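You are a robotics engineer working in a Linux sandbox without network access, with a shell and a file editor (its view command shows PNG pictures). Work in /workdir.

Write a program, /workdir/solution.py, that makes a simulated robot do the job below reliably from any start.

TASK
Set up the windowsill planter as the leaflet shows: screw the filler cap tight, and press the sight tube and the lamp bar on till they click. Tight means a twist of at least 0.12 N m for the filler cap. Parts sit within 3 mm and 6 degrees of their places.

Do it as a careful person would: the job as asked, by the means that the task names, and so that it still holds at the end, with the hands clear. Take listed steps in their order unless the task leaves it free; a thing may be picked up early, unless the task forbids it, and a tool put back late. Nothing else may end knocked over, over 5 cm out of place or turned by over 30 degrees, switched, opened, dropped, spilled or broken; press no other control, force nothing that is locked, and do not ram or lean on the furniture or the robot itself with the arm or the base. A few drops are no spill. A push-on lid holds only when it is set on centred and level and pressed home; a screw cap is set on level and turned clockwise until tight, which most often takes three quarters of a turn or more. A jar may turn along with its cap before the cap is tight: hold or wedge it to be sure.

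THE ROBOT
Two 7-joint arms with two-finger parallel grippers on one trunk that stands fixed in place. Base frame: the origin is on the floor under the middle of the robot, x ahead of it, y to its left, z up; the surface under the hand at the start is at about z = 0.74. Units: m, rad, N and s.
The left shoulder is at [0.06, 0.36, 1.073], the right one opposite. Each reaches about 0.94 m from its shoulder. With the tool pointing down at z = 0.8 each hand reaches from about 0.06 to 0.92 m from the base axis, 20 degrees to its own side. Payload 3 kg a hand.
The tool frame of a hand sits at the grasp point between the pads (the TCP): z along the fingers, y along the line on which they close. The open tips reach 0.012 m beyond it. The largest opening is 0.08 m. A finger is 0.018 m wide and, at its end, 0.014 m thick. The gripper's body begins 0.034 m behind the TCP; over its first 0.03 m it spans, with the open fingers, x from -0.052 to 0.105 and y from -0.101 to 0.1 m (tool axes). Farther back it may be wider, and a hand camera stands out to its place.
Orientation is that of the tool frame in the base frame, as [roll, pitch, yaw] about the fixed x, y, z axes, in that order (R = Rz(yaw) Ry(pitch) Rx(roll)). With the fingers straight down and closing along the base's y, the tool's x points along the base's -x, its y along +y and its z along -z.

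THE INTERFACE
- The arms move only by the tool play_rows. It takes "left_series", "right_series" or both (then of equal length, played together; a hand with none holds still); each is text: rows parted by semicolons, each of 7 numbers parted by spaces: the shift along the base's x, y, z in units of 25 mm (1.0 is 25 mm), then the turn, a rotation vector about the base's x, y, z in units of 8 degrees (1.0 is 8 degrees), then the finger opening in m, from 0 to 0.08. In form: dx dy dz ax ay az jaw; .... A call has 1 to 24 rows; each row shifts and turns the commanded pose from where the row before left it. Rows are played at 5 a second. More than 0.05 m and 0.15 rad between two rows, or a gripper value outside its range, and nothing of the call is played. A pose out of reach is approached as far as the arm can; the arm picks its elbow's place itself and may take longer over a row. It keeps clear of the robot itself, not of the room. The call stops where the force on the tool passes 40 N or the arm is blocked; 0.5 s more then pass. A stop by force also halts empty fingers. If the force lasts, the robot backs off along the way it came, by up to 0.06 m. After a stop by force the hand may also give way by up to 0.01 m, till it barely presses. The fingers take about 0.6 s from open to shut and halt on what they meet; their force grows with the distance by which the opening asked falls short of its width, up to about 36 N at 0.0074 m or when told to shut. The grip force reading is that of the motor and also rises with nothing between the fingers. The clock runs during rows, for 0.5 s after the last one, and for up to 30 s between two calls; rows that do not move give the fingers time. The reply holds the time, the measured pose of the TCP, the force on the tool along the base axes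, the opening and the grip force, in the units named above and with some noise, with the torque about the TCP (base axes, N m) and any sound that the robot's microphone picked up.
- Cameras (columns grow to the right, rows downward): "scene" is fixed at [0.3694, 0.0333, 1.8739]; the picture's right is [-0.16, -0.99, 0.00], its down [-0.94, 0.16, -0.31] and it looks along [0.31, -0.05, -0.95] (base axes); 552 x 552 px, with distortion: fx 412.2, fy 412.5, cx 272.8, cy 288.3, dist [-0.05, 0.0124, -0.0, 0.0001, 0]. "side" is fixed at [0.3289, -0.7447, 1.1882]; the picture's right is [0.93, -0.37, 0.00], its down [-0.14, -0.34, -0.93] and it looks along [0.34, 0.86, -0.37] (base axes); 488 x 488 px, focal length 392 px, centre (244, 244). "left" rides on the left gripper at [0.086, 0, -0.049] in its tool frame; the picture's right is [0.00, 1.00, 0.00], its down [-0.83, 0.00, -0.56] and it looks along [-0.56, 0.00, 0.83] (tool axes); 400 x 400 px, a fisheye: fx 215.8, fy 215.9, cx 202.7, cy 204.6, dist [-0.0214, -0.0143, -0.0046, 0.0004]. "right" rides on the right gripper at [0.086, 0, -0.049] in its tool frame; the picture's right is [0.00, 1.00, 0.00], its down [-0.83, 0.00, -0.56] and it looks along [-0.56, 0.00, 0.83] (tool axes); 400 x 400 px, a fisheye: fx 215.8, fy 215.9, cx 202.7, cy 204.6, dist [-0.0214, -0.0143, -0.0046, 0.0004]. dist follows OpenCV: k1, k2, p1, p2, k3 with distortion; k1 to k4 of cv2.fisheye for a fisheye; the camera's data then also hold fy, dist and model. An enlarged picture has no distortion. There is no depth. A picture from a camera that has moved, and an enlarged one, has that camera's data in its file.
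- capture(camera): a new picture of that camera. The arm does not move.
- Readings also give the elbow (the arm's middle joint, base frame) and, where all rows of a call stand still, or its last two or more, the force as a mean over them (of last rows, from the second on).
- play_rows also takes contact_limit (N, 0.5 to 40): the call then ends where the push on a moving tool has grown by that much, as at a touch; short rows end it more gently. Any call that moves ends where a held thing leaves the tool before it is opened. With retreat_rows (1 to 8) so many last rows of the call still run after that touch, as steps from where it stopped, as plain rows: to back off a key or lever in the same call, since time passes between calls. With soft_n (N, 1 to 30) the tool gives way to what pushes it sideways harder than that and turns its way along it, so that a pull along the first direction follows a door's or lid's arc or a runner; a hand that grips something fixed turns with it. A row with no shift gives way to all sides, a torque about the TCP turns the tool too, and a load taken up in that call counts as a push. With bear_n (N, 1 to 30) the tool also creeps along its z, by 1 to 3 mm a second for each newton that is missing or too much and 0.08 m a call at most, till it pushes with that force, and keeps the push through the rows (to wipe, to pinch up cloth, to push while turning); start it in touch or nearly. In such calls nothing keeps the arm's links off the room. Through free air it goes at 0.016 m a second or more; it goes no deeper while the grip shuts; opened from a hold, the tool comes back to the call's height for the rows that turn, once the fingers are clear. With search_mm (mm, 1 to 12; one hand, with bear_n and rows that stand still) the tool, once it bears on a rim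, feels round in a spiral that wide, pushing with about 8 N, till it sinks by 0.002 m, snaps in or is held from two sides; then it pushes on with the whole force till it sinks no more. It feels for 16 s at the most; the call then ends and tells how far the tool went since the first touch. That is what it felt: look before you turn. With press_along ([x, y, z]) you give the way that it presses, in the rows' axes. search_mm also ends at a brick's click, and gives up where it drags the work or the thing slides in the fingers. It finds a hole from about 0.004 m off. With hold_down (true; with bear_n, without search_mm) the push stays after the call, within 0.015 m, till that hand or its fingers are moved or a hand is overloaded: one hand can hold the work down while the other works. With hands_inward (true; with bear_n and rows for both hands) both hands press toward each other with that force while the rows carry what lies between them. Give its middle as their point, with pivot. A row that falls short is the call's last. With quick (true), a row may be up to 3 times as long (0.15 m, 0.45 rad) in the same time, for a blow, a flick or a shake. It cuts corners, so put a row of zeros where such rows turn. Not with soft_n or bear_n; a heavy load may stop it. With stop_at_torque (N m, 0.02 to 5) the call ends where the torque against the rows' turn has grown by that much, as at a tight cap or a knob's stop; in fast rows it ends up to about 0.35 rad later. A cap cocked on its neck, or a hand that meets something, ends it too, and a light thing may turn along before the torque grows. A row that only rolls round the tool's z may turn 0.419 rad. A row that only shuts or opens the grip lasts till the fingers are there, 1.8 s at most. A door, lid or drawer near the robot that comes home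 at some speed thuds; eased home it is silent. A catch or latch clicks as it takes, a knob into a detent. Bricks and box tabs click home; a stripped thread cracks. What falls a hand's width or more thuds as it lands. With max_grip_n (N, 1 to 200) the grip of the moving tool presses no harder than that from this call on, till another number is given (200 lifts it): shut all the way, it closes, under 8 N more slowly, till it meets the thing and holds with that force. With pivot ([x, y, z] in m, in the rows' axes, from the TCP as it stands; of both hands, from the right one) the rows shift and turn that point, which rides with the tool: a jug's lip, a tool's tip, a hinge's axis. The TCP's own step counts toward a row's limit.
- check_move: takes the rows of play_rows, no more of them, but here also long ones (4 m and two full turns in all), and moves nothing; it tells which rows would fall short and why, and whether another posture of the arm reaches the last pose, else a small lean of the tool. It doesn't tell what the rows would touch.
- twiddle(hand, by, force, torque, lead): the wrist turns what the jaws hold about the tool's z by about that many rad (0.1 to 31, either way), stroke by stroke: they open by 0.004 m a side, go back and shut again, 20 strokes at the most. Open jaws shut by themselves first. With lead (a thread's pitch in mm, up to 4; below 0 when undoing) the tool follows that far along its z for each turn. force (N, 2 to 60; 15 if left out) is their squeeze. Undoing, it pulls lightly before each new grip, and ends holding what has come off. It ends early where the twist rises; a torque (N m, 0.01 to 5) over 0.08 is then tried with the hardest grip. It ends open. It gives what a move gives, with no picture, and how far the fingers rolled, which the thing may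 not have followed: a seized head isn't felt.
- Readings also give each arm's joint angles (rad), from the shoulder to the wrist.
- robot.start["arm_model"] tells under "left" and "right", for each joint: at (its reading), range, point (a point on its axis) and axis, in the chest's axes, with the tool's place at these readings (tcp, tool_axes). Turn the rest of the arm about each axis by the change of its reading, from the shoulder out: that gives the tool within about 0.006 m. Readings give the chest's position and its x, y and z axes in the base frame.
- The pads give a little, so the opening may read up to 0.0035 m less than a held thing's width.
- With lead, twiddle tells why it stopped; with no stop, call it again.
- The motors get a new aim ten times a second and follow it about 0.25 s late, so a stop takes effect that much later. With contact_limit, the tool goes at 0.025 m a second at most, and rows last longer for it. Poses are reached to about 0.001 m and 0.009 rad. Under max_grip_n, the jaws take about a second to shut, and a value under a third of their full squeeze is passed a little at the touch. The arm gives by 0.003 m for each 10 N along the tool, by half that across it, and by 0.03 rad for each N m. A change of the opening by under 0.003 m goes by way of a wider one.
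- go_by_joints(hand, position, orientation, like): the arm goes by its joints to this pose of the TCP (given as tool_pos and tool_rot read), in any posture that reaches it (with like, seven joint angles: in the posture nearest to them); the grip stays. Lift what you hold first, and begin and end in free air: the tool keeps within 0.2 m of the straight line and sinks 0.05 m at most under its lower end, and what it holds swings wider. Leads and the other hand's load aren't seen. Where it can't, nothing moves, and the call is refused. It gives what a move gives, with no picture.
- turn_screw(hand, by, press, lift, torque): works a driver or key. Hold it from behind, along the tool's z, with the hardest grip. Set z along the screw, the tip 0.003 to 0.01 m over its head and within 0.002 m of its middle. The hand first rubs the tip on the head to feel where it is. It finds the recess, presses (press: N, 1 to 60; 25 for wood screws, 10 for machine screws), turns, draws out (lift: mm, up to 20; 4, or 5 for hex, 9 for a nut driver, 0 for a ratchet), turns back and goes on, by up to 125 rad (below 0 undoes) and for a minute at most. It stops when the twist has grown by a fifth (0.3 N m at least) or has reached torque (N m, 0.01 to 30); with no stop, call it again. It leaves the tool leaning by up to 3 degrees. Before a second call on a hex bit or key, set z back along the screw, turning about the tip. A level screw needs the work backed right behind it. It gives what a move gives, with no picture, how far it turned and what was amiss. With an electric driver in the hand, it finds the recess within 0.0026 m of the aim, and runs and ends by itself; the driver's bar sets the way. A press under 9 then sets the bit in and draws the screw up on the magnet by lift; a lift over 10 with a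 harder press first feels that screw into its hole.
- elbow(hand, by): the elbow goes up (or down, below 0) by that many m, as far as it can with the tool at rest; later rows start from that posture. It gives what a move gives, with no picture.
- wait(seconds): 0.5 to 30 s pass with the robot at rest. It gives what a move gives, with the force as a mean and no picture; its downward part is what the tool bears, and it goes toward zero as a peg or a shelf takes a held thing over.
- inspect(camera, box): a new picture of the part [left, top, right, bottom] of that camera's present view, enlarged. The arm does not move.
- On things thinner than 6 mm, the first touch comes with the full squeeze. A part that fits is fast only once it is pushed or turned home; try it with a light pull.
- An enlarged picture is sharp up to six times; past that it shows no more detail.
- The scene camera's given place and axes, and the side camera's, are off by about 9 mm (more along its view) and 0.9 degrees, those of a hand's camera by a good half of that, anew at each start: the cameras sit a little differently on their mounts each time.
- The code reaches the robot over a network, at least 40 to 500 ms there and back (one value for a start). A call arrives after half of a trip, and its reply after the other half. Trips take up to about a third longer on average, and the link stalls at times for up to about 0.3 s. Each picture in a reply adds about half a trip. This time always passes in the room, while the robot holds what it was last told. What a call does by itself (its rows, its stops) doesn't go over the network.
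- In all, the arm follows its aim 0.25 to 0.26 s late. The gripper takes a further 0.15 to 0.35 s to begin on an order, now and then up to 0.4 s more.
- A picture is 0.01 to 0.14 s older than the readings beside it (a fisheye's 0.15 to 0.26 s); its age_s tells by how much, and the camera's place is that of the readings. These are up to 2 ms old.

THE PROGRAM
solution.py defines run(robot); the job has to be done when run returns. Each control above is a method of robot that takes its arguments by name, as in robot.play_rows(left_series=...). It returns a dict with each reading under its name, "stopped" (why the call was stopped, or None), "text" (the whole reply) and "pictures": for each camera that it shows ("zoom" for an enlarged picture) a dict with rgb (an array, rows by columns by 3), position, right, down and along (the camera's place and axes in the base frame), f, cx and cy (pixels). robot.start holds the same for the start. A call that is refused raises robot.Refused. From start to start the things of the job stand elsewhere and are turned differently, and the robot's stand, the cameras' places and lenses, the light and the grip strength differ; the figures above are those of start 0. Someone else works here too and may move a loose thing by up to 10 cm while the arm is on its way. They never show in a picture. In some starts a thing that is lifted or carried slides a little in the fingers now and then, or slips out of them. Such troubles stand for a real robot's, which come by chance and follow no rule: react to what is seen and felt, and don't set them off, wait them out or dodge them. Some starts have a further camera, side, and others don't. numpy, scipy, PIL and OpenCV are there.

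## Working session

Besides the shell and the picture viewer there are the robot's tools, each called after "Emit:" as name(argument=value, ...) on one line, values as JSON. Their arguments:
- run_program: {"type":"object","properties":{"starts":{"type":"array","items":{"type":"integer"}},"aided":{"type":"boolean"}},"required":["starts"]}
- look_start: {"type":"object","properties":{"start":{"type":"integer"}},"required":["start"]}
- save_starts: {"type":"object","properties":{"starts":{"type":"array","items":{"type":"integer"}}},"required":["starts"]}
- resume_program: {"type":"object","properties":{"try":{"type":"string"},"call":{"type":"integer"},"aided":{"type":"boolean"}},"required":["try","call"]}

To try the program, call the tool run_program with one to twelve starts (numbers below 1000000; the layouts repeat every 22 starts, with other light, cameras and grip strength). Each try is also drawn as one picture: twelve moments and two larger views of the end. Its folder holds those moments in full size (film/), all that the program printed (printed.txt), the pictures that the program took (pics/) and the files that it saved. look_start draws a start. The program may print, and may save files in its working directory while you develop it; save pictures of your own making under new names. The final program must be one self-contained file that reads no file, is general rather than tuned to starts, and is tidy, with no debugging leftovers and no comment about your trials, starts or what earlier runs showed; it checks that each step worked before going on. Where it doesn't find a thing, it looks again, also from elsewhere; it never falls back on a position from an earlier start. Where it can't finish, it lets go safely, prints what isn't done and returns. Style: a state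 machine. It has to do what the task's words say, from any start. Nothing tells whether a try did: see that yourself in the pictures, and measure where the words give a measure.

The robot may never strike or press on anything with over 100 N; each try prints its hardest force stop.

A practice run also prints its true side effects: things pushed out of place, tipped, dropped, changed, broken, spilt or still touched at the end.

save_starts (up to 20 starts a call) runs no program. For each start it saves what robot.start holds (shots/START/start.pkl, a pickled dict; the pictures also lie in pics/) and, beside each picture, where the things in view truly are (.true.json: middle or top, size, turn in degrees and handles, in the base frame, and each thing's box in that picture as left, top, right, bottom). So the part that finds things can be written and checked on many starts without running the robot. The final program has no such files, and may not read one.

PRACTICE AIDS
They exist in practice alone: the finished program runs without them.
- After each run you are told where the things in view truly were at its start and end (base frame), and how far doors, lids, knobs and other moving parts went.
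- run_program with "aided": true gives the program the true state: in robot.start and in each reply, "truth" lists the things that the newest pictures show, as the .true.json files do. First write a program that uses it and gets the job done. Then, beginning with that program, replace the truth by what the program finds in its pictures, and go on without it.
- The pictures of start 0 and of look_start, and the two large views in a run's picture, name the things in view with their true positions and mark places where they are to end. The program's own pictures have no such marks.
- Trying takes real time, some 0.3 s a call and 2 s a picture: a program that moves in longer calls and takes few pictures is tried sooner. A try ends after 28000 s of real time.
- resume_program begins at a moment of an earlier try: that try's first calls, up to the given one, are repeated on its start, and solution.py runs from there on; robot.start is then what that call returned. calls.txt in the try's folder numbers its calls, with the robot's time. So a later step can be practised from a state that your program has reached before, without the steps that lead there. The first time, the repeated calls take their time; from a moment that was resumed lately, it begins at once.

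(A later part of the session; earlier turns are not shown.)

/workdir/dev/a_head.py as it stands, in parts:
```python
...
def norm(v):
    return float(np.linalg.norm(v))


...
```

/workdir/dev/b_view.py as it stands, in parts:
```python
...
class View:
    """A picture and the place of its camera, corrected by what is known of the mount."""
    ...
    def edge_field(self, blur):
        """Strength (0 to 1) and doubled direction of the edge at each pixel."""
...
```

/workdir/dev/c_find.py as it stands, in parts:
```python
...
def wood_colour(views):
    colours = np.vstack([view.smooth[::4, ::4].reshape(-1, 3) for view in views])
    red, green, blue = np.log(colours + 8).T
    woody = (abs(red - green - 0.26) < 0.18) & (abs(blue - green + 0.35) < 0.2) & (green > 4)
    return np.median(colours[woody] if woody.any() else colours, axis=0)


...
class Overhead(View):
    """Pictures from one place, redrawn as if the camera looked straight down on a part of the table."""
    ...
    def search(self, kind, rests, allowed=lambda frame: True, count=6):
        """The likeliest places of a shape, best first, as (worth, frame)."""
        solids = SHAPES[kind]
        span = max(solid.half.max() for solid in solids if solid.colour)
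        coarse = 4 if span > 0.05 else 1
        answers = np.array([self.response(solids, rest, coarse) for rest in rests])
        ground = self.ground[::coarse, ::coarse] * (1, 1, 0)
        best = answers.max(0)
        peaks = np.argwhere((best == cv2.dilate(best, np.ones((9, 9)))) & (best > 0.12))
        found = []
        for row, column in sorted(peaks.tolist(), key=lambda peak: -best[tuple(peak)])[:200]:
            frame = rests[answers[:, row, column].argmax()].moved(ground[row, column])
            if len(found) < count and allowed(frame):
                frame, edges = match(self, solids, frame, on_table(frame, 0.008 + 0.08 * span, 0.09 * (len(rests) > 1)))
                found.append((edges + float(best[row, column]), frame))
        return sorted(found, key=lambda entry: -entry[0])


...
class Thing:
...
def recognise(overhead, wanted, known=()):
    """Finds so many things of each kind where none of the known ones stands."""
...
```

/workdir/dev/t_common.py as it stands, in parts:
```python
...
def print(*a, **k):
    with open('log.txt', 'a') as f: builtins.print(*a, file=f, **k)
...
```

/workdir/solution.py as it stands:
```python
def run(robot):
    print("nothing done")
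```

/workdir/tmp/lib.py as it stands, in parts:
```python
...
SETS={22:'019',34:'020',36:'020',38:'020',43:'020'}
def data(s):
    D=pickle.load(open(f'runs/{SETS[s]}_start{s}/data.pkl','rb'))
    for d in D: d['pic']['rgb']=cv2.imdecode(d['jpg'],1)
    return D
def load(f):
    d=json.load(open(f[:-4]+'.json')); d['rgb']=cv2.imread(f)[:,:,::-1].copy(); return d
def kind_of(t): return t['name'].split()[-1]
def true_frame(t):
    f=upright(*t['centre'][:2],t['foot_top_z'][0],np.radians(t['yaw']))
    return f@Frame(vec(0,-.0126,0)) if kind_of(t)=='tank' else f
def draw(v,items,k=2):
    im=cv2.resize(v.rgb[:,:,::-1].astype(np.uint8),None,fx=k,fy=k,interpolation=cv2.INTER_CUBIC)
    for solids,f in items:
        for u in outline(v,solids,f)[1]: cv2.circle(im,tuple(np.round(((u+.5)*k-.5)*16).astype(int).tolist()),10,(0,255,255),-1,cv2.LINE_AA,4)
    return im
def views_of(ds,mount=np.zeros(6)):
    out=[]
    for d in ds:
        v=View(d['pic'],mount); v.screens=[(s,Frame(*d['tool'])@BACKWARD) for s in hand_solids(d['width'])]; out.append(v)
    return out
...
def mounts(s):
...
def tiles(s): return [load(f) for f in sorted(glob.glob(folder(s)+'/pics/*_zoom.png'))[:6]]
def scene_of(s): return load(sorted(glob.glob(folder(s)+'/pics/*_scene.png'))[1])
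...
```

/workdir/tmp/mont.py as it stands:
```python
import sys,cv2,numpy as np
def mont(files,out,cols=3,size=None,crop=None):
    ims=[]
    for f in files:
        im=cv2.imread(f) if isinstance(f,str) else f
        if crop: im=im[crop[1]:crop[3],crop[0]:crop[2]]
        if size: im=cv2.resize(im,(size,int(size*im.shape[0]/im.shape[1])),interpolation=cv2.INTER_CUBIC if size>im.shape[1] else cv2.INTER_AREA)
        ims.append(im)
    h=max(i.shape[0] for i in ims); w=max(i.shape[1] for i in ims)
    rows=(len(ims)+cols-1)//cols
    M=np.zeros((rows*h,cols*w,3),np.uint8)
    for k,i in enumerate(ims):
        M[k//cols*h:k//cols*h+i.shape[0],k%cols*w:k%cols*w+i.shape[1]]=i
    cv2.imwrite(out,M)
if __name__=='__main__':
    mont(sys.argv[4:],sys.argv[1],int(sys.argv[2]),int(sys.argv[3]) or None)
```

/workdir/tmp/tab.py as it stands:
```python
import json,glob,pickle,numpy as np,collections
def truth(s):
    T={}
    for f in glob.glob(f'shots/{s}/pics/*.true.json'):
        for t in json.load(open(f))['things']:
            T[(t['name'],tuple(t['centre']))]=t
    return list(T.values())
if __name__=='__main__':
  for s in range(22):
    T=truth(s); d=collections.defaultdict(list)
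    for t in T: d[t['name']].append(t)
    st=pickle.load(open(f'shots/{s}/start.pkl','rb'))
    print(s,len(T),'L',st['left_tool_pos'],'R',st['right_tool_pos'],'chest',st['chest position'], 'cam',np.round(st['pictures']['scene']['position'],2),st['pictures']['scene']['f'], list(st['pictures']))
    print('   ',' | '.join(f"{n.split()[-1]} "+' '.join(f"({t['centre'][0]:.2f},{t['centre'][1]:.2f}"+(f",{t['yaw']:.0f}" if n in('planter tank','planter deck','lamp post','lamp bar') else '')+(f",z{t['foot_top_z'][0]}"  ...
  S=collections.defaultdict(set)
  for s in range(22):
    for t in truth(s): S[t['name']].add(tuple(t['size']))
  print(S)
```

```bash
cd /workdir; python3 - <<'E'
s=open('dev/c_find.py').read()
s=s.replace("""        found = []
        for row, column in sorted(""","""        clutter = cv2.blur(np.linalg.norm(self.edge_field(1), axis=2), (41, 41))[::coarse, ::coarse]
        found = []
        for row, column in sorted(""")
s=s.replace("found.append((edges + float(best[row, column]), frame))","found.append((edges + best[row, column] - 1.2 * max(clutter[row, column] - 0.5, 0), frame))")
s=s.replace("""        best = answers.max(0)
""","""        rim = int(0.02 / self.grain / coarse)
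        best = np.pad(answers.max(0)[rim:-rim, rim:-rim], rim)
""")
open('dev/c_find.py','w').write(s)
E
timeout 500 python3 tmp/t_find.py 11 | sed 's/floa.*tube/tube/' | cut -c1-200
cat > tmp/t1.py <<'E'
exec(open('/workdir/tmp/lib.py').read())
import collections
R=collections.defaultdict(list); IM=[]
for s in SETS:
    D=data(s); M=mounts(s); T=[Thing(kind_of(t),true_frame(t)) for t in D[0]['truth']]
    V=[View(scene_of(s))]+[View(p) for p in tiles(s)]; T+=recognise(Overhead(V,wood_colour(V[1:4]),(.24,-.62),(1.15,.78)),{'leaflet':1},T)
    wood={h:wood_colour(views_of([d for d in D if d['tag']=='cal' and d['hand']==h])) for h in HANDS}
    t0=time.time()
    for d in D:
        if d['tag']!='wide': continue
        k=kind_of(d['thing']); P=true_frame(d['thing']).p; v=views_of([d],M[d['hand']][0]); r=.22 if k in('deck','bar') else .14
        O=Overhead(v,wood[d['hand']],P[:2]-r,P[:2]+r)
        known=[t for t in T if norm(t.frame.p-P)>.001]
        f=recognise(O,{k:2},known); R[k].append(' '.join('%.2f%s'%(t.worth,'' if norm((t.frame.p-P)[:2])<.008 else 'X') for t in f) or '-')
        if s==34: IM.append(cv2.resize(draw(O,[(SHAPES[k],t.frame) for t in f],1),(250,250)))
    print(time.time()-t0)
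for k in R: print(k,' | '.join(R[k]))
mont(IM,'tmp/m1.png',5)
E
timeout 400 python3 tmp/t1.py
```

```text
22 8.9s tank:1.68 tube:1.95[1.03] pot:1.52 1.52 1.24 seed:1.49 1.31 1.16 dome:1.52 1.49 1.49 post:1.39 bar:1.57[1.33] leaf:1.20(0.893,0.138,-91) yell:1.43 blue:1.69
34 6.4s tank:1.78 tube:1.47[1.02] pot:1.57 1.47 1.44 seed:1.41 1.23 1.22 dome:1.60 1.53 1.52 post:1.29 bar:1.57[1.33] leaf:1.20(0.899,-0.009,-93) yell:1.46 blue:1.72
36 8.1s tank:1.73 tube:1.42[0.92] pot:1.60 1.53 1.35 seed:1.23 1.19 1.09 dome:1.62 1.50 1.49 post:1.27 bar:1.61[1.34] leaf:1.22(0.953,0.021,-91) yell:1.47 blue:1.75
38 9.0s tank:1.57 tube:1.35[1.20] pot:1.54 1.39 1.37 seed:1.30 1.29 1.27 dome:1.40 1.26 1.18 post:1.14[0.91] bar:1.47[1.35] leaf:1.16(0.862,0.024,-90) yell:1.40 blue:1.66
43 6.0s tank:1.72 tube:1.46[1.01] pot:1.57 1.56 1.43 seed:1.14 0.93 dome:1.56 1.48 1.46 post:1.24[0.92] bar:1.54[1.32] leaf:1.20(1.019,-0.594,-91) yell:1.44 blue:1.68
25 5.6s tank:1.74 tube:1.44[1.05] pot:1.40 1.38 1.33 seed:1.31 1.05 1.04 dome:1.64 1.58 1.51 post:1.24 bar:1.55[1.35] leaf:1.01(0.831,0.042,-90) yell:1.38 blue:1.71
26 5.9s tank:1.68 tube:1.80[1.05] pot:1.57 1.50 1.46 seed:1.36 1.35 1.09 dome:1.55 1.52 1.37 post:1.29 bar:1.51[1.35] leaf:1.17(0.842,0.147,-92) yell:1.37 blue:1.60
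27 5.8s tank:1.59 tube:1.51 pot:1.25 1.22 1.21 seed:1.29 1.21 1.13 dome:1.66 1.65 1.54 post:1.29 bar:1.63[1.18] leaf:1.42(0.881,0.039,-90) yell:1.23 blue:1.63
29 6.1s tank:1.56 tube:1.34[0.96] pot:1.37 1.34 1.33 seed:1.36 1.23 1.19 dome:1.47 1.44 1.23 post:1.16 bar:1.51[1.22] leaf:1.23(0.859,0.096,-89) yell:1.39 blue:1.70
37 5.7s tank:1.67 tube:1.35[1.05] pot:1.57 1.57 1.53 seed:1.41 1.35 1.17 dome:1.52 1.42 1.38 post:1.27 bar:1.55[1.34] leaf:1.31(0.847,0.039,-90) yell:1.40 blue:1.56
41 5.7s tank:1.74 tube:1.87[1.11] pot:1.60 1.57 1.54 seed:1.29 1.27 1.14 dome:1.52 1.46 1.34 post:1.31[0.91] bar:1.53[1.36] leaf:1.29(0.855,0.189,-89) yell:1.48 blue:1.74
3.2686665058135986
2.4441592693328857
2.346190929412842
2.298640727996826
2.3180599212646484
float 1.14 | 1.21 | 1.25 | 1.18 | 1.07
deck 1.59 | 1.55 | 1.53 | 1.56 | 1.58
pot 1.25 | 1.17 | 1.20 | 1.22 | 1.22 | 1.24 | 1.17 | 1.32 | 1.12 | 1.18 | 1.22 | 1.30 | 1.23 | 1.25 | 1.27
seedling 1.22 | 1.32 | 1.39 | 1.28 | 1.36 | 1.37 | 1.23 | 1.16 | 1.31 | 1.32 | 1.35 | 1.26 | 1.14 | 1.23 | 1.15
tube 1.74 | 1.26 | 1.25 | 1.37 | 1.27
cap 1.43 | 1.38 | 1.38 | 1.34 | 1.46
dome 1.46 | 1.42 | 1.24 | 1.45 | 1.45 | 1.47 | 1.40 | 1.47 | 1.42 | 1.39 | 1.54 | 1.41 | 1.49 | 1.46 | 1.35
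post - | - | - | - | -
bar 1.64 1.25X | 1.61 1.30X | 1.60 1.27X | 1.63 1.29X | 1.61 1.27X
```

View /workdir/tmp/m1.png

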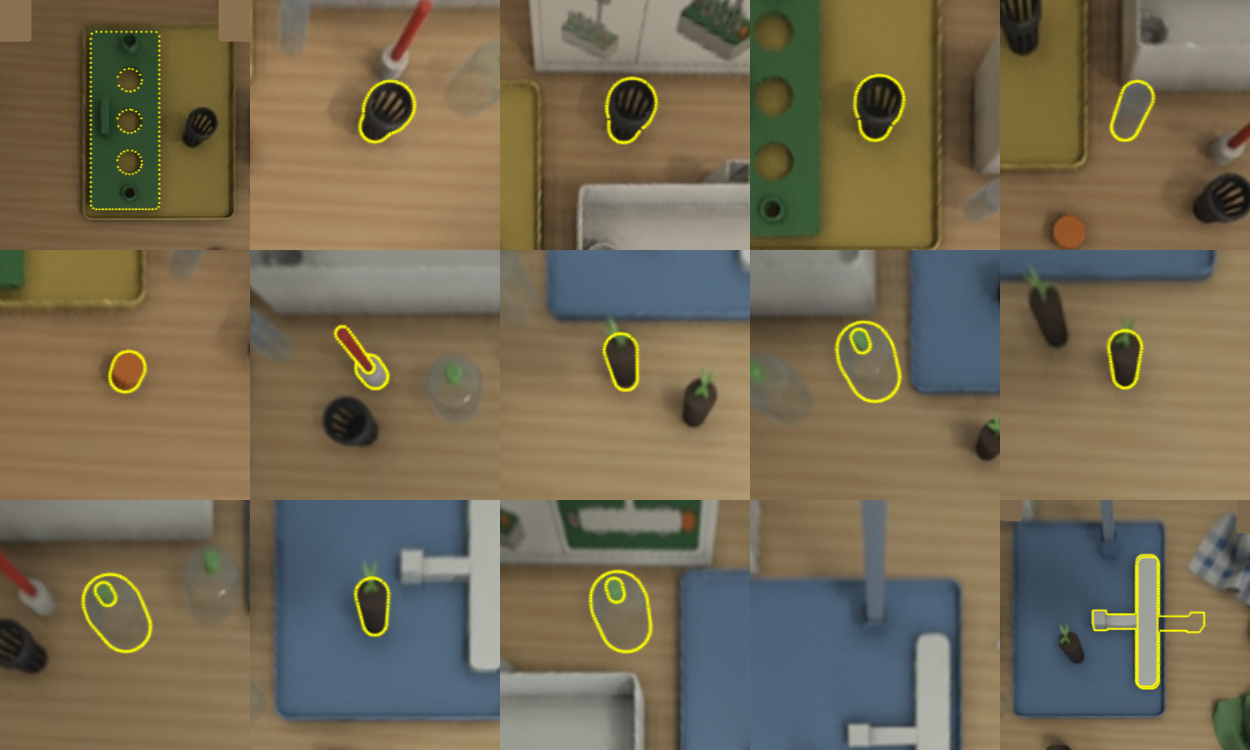

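```bash
cd /workdir; sed -n '/^def run/,$p' runs/017_start8/solution.py; cut -c1-170 runs/017_start8/printed.txt | head -50; python3 -c "
import pickle; s=pickle.load(open('shots/1/start.pkl','rb')); print(s['arm_model']['left']['range'],s['arm_model']['right']['range'][6]); print(list(s))"
```

```text
def run(robot):
    L, R = arms_of(robot, (-3.48, 0)); a = L; a.jaw = .05
    total = 0; c = vec(.6388, .0117, 0)
    top = lambda: max(.8086 - total * .0025 / 6.283, .805) + .016
    def settle(goal):
        for i in range(3):
            err = goal.p - a.pose.p
            if norm(err) < .0005: break
            a.go(a.aim.moved(err), speed=.02, rest=1)
    for stroke in range(4):
        a.set_jaw(.045); g = Pose.at(c + top() * UP, 1.0); a.go(g); settle(g); a.set_jaw(0); say(a, 'regrip')
        a.go(a.aim.raised(-.004), speed=.01); say(a, 'press')
        for i in range(3):
            h = a.aim.heading
            rate = .06
            ok = a.play(a.aim.steps_to(Pose.at(a.aim.p - UP * rate * 24 * .0025 / 6.283, h - rate * 23.9), 1, rate), stop_at_torque=.15); total += h - a.aim.heading; say(a, 'turn %.2f' % total)
            if not ok: break
        if not ok: break
        a.go(a.aim.raised(.004), speed=.01); say(a, 'ease')
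    a.play([a.aim] * 3); say(a, 'rest')
    tell(robot, 'cap', 'deck', 'tank')
    for i in range(4):
        a.go(Pose.at(a.aim.p, a.aim.heading - .006)); say(a, 'creep')
    tell(robot, 'cap', 'deck', 'tank')
    a.go(a.aim.raised(-.004), speed=.01); say(a, 'press')
    for i in range(6):
        a.go(Pose.at(a.aim.p, a.aim.heading - .006)); say(a, 'creep')
    tell(robot, 'cap', 'deck', 'tank')
    a.go(a.aim.raised(.008), speed=.01); say(a, 'ease')
    for i in range(4):
        a.go(Pose.at(a.aim.p, a.aim.heading - .01)); say(a, 'creep')
    tell(robot, 'cap', 'deck', 'tank')
    for i in range(6):
        a.go(Pose.at(a.aim.p, a.aim.heading + .01)); say(a, 'back')
    tell(robot, 'cap', 'deck', 'tank')
    a.set_jaw(.05); say(a); over(a, (.5, .2), 0);  tell(robot, 'cap', 'deck', 'tank')
regrip t=195.5 l [0.6387 0.0117 0.8251] h1.00 e [ 0.1  0.  -2.6] F [ 0.1 -0.3  0.1] M [-0.02  0.02 -0.04] w 0.0347   -
press t=196.7 l [0.6388 0.0116 0.8251] h1.00 e [ 0.2 -0.1  1.4] F [-0.6  1.9  7. ] M [ 0.03  0.09 -0.02] w 0.0347   -
turn 1.43 t=202.1 l [0.6387 0.0113 0.8246] h-0.43 e [ 0.1 -0.4  1.5] F [-0.9 -0.7  6.4] M [0.06 0.1  0.03] w 0.0347   -
turn 2.87 t=207.5 l [0.6383 0.0109 0.824 ] h-1.86 e [-0.3 -0.8  1.4] F [0.1 0.  7.5] M [0.09 0.06 0.03] w 0.0347   -
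turn 4.30 t=212.9 l [0.6385 0.0114 0.8233] h-3.30 e [-0.1 -0.3  1.3] F [-0.1 -1.5  4.4] M [0.04 0.02 0.01] w 0.0347   -
ease t=214.1 l [0.6381 0.0116 0.8249] h-3.29 e [-0.5 -0.1 -1.1] F [0.8 0.4 0.1] M [-0.03  0.01  0.01] w 0.0347   -
regrip t=225.4 l [0.6388 0.0118 0.8229] h1.01 e [-0.4  0.4 -1.2] F [-1.5 -0.7 -0.8] M [ 0.01 -0.01 -0.03] w 0.0343   -
press t=226.6 l [0.6391 0.0116 0.8228] h1.01 e [-0.1  0.2  2.7] F [-2.4  1.7  5.6] M [0.01 0.04 0.  ] w 0.0343   -
turn 5.74 t=232.0 l [0.6393 0.011  0.8223] h-0.43 e [ 0.1 -0.4  2.8] F [ 0.2 -1.7  4.7] M [0.01 0.08 0.04] w 0.0343   -
turn 7.17 t=237.4 l [0.639  0.0109 0.8219] h-1.86 e [-0.2 -0.5  3. ] F [-0.5 -0.3  5.3] M [ 0.07  0.07 -0.01] w 0.0343   -
turn 8.60 t=242.8 l [0.6392 0.0113 0.8214] h-3.29 e [-0.  -0.1  3. ] F [-0.7  1.4  5. ] M [ 0.    0.06 -0.01] w 0.0343   -
ease t=244.0 l [0.6393 0.0117 0.8227] h-3.29 e [0.1 0.3 0.3] F [ 0.2 -0.4  0.9] M [-0.15  0.04  0.01] w 0.0343   -
regrip t=257.0 l [0.6392 0.0113 0.8208] h1.01 e [ 0.1 -0.5  2. ] F [ 0.1 -0.5  0.1] M [-0.01  0.    0.01] w 0.0337   -
press t=258.2 l [0.6396 0.0111 0.8208] h1.01 e [ 0.5 -0.7  6. ] F [-1.9  1.6  8.3] M [0.03 0.09 0.03] w 0.0337   -
turn 9.98 t=264.3 l [0.6395 0.0111 0.8203] h-0.38 e [0. 0. 0.] F [ 0.6 -0.1  0.1] M [ 0.    0.03 -0.03] w 0.0337 stopped in row 24 (left hand): the torque grew by the amo
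rest t=265.6 l [0.6396 0.0111 0.8203] h-0.38 e [0.1 0.  0. ] F [-0.3  0.3  0.8] M [ 0.02  0.03 -0.07] w 0.0337   -
   TRUTH [('tank', [0.659, 0.136, 0.77], -90.0, 0, [0.74, 0.801]), ('deck', [0.646, 0.135, 0.807], -89.0, 0, [0.795, 0.819]), ('cap', [0.64, 0.011, 0.813], -7.0, 0, [0.80
creep t=266.5 l [0.6396 0.0111 0.8203] h-0.38 e [0.1 0.  0. ] F [ 0.2  0.8 -0.1] M [ 0.05  0.01 -0.05] w 0.0337   -
creep t=267.3 l [0.6395 0.0111 0.8203] h-0.38 e [0. 0. 0.] F [-0.1 -1.   1. ] M [-0.01  0.    0.05] w 0.0337   -
creep t=268.1 l [0.6394 0.0111 0.8203] h-0.39 e [-0.1  0.   0. ] F [-0.7 -0.2 -0.5] M [-0.01  0.04  0.13] w 0.0337   -
creep t=268.9 l [0.6394 0.0111 0.8203] h-0.39 e [-0.1  0.   0. ] F [-0.1  0.1  0.5] M [ 0.01 -0.01  0.18] w 0.0337   -
   TRUTH [('tank', [0.659, 0.136, 0.77], -90.0, 0, [0.74, 0.801]), ('deck', [0.647, 0.135, 0.807], -90.0, 0, [0.795, 0.819]), ('cap', [0.639, 0.011, 0.813], -8.0, 0, [0.8
press t=270.3 l [0.6396 0.011  0.8203] h-0.39 e [ 0.1 -0.1  4. ] F [-1.8  1.3  7.5] M [0.01 0.07 0.19] w 0.0337   -
creep t=271.1 l [0.6397 0.0109 0.8203] h-0.39 e [ 0.2 -0.2  4. ] F [-2.4  1.7  7.8] M [0.04 0.09 0.18] w 0.0337   -
creep t=271.9 l [0.6397 0.0109 0.8204] h-0.40 e [ 0.2 -0.2  4.1] F [-2.3 -0.5  6.6] M [0.04 0.06 0.19] w 0.0337   -
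creep t=272.7 l [0.6401 0.0107 0.8203] h-0.41 e [ 0.6 -0.4  4. ] F [-1.6  1.7  6.1] M [0.07 0.08 0.2 ] w 0.0337   -
creep t=273.5 l [0.64   0.0107 0.8203] h-0.41 e [ 0.5 -0.4  4. ] F [ 1.3 -0.9  7.4] M [0.09 0.12 0.18] w 0.0337   -
creep t=274.3 l [0.64   0.0108 0.8203] h-0.42 e [ 0.5 -0.3  4. ] F [ 1.2 -0.7  6.9] M [0.08 0.11 0.18] w 0.0337   -
creep t=275.1 l [0.64   0.0108 0.8203] h-0.42 e [ 0.5 -0.3  4. ] F [ 1.3 -1.4  6.3] M [0.04 0.12 0.23] w 0.0337   -
   TRUTH [('tank', [0.659, 0.136, 0.77], -90.0, 0, [0.74, 0.801]), ('deck', [0.647, 0.135, 0.807], -90.0, 0, [0.795, 0.819]), ('cap', [0.64, 0.011, 0.813], -10.0, 0, [0.8
ease t=276.9 l [0.6391 0.0111 0.8239] h-0.43 e [-0.4  0.  -0.4] F [-1.  -0.3 -1.9] M [-0.24  0.04  0.05] w 0.0337   -
creep t=277.7 l [0.6394 0.0109 0.824 ] h-0.44 e [-0.1 -0.2 -0.3] F [-1.  -0.1 -0.8] M [-0.23  0.04  0.09] w 0.0337   -
creep t=278.5 l [0.6397 0.0115 0.8242] h-0.45 e [ 0.2  0.4 -0.1] F [-0.8 -0.1 -1.2] M [-0.17 -0.04  0.07] w 0.0337   -
creep t=279.3 l [0.6395 0.0115 0.8238] h-0.45 e [ 0.   0.4 -0.5] F [-1.1 -0.9 -1.2] M [-0.05  0.01  0.2 ] w 0.0337   -
creep t=280.1 l [0.6395 0.0115 0.8244] h-0.47 e [0.  0.4 0.1] F [ 0.3 -0.1 -1.1] M [-0.04 -0.02  0.15] w 0.0337   -
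   TRUTH [('tank', [0.663, 0.136, 0.77], -91.0, 0, [0.74, 0.801]), ('deck', [0.651, 0.135, 0.811], -92.0, 0, [0.798, 0.823]), ('cap', [0.64, 0.011, 0.817], -13.0, 0, [0.8
back t=281.1 l [0.6396 0.0113 0.8234] h-0.46 e [ 0.1  0.2 -0.9] F [ 0.1  0.4 -2.1] M [-0.24 -0.01 -0.02] w 0.0337   -
back t=282.0 l [0.6398 0.0111 0.8246] h-0.45 e [0.3 0.  0.3] F [ 0.5 -0.2 -1.8] M [-0.21  0.05  0.  ] w 0.0337   -
back t=282.8 l [0.64   0.0109 0.8236] h-0.45 e [ 0.5 -0.2 -0.7] F [ 0.1  0.5 -1.7] M [-0.12  0.01 -0.13] w 0.0337   -
back t=283.6 l [0.6403 0.011  0.8242] h-0.44 e [ 0.8 -0.1 -0.1] F [ 0.   0.5 -1.4] M [-0.07  0.01 -0.16] w 0.0337   -
back t=284.4 l [0.64   0.0106 0.8235] h-0.43 e [ 0.5 -0.5 -0.8] F [ 1.  -0.2 -1.7] M [-0.11  0.01 -0.1 ] w 0.0337   -
back t=285.2 l [0.6402 0.0118 0.8243] h-0.42 e [0.7 0.7 0. ] F [-0.4 -0.5 -2. ] M [-0.08  0.03 -0.17] w 0.0337   -
   TRUTH [('tank', [0.659, 0.136, 0.77], -90.0, 0, [0.74, 0.801]), ('deck', [0.647, 0.136, 0.81], -89.0, 0, [0.797, 0.823]), ('cap', [0.64, 0.012, 0.817], -10.0, 0, [0.80
 t=286.5 l [0.6392 0.0115 0.8245] h-0.41 e [-0.3  0.4  0.2] F [-0.9 -0.4  0.5] M [ 0.    0.   -0.01] w 0.0495   -
   TRUTH [('tank', [0.659, 0.136, 0.77], -90.0, 0, [0.74, 0.801]), ('deck', [0.646, 0.136, 0.807], -90.0, 0, [0.795, 0.819]), ('cap', [0.639, 0.012, 0.813], -10.0, 0, [0.
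[[-2.86234, 2.86234], [-1.72788, 1.72788], [-2.86234, 2.86234], [0.10472, 3.03687], [-2.86234, 2.86234], [-0.57596, 3.12414], [-3.64774, 2.07694]] [-3.64774, 2.07694]
['stopped', 'text', 'time_s', 'left_tool_pos', 'left_tool_rot', 'left_ft_force', 'left_moment', 'left_grip_width', 'left_finger_force', 'left_joint angles', 'left_elbow', 'right_tool_pos', 'right_tool_rot', 'right_ft_force', 'right_moment', 'right_grip_width', 'right_finger_force', 'right_joint angles', 'right_elbow', 'chest position', 'chest axes', 'pictures', 'arm_model']
```

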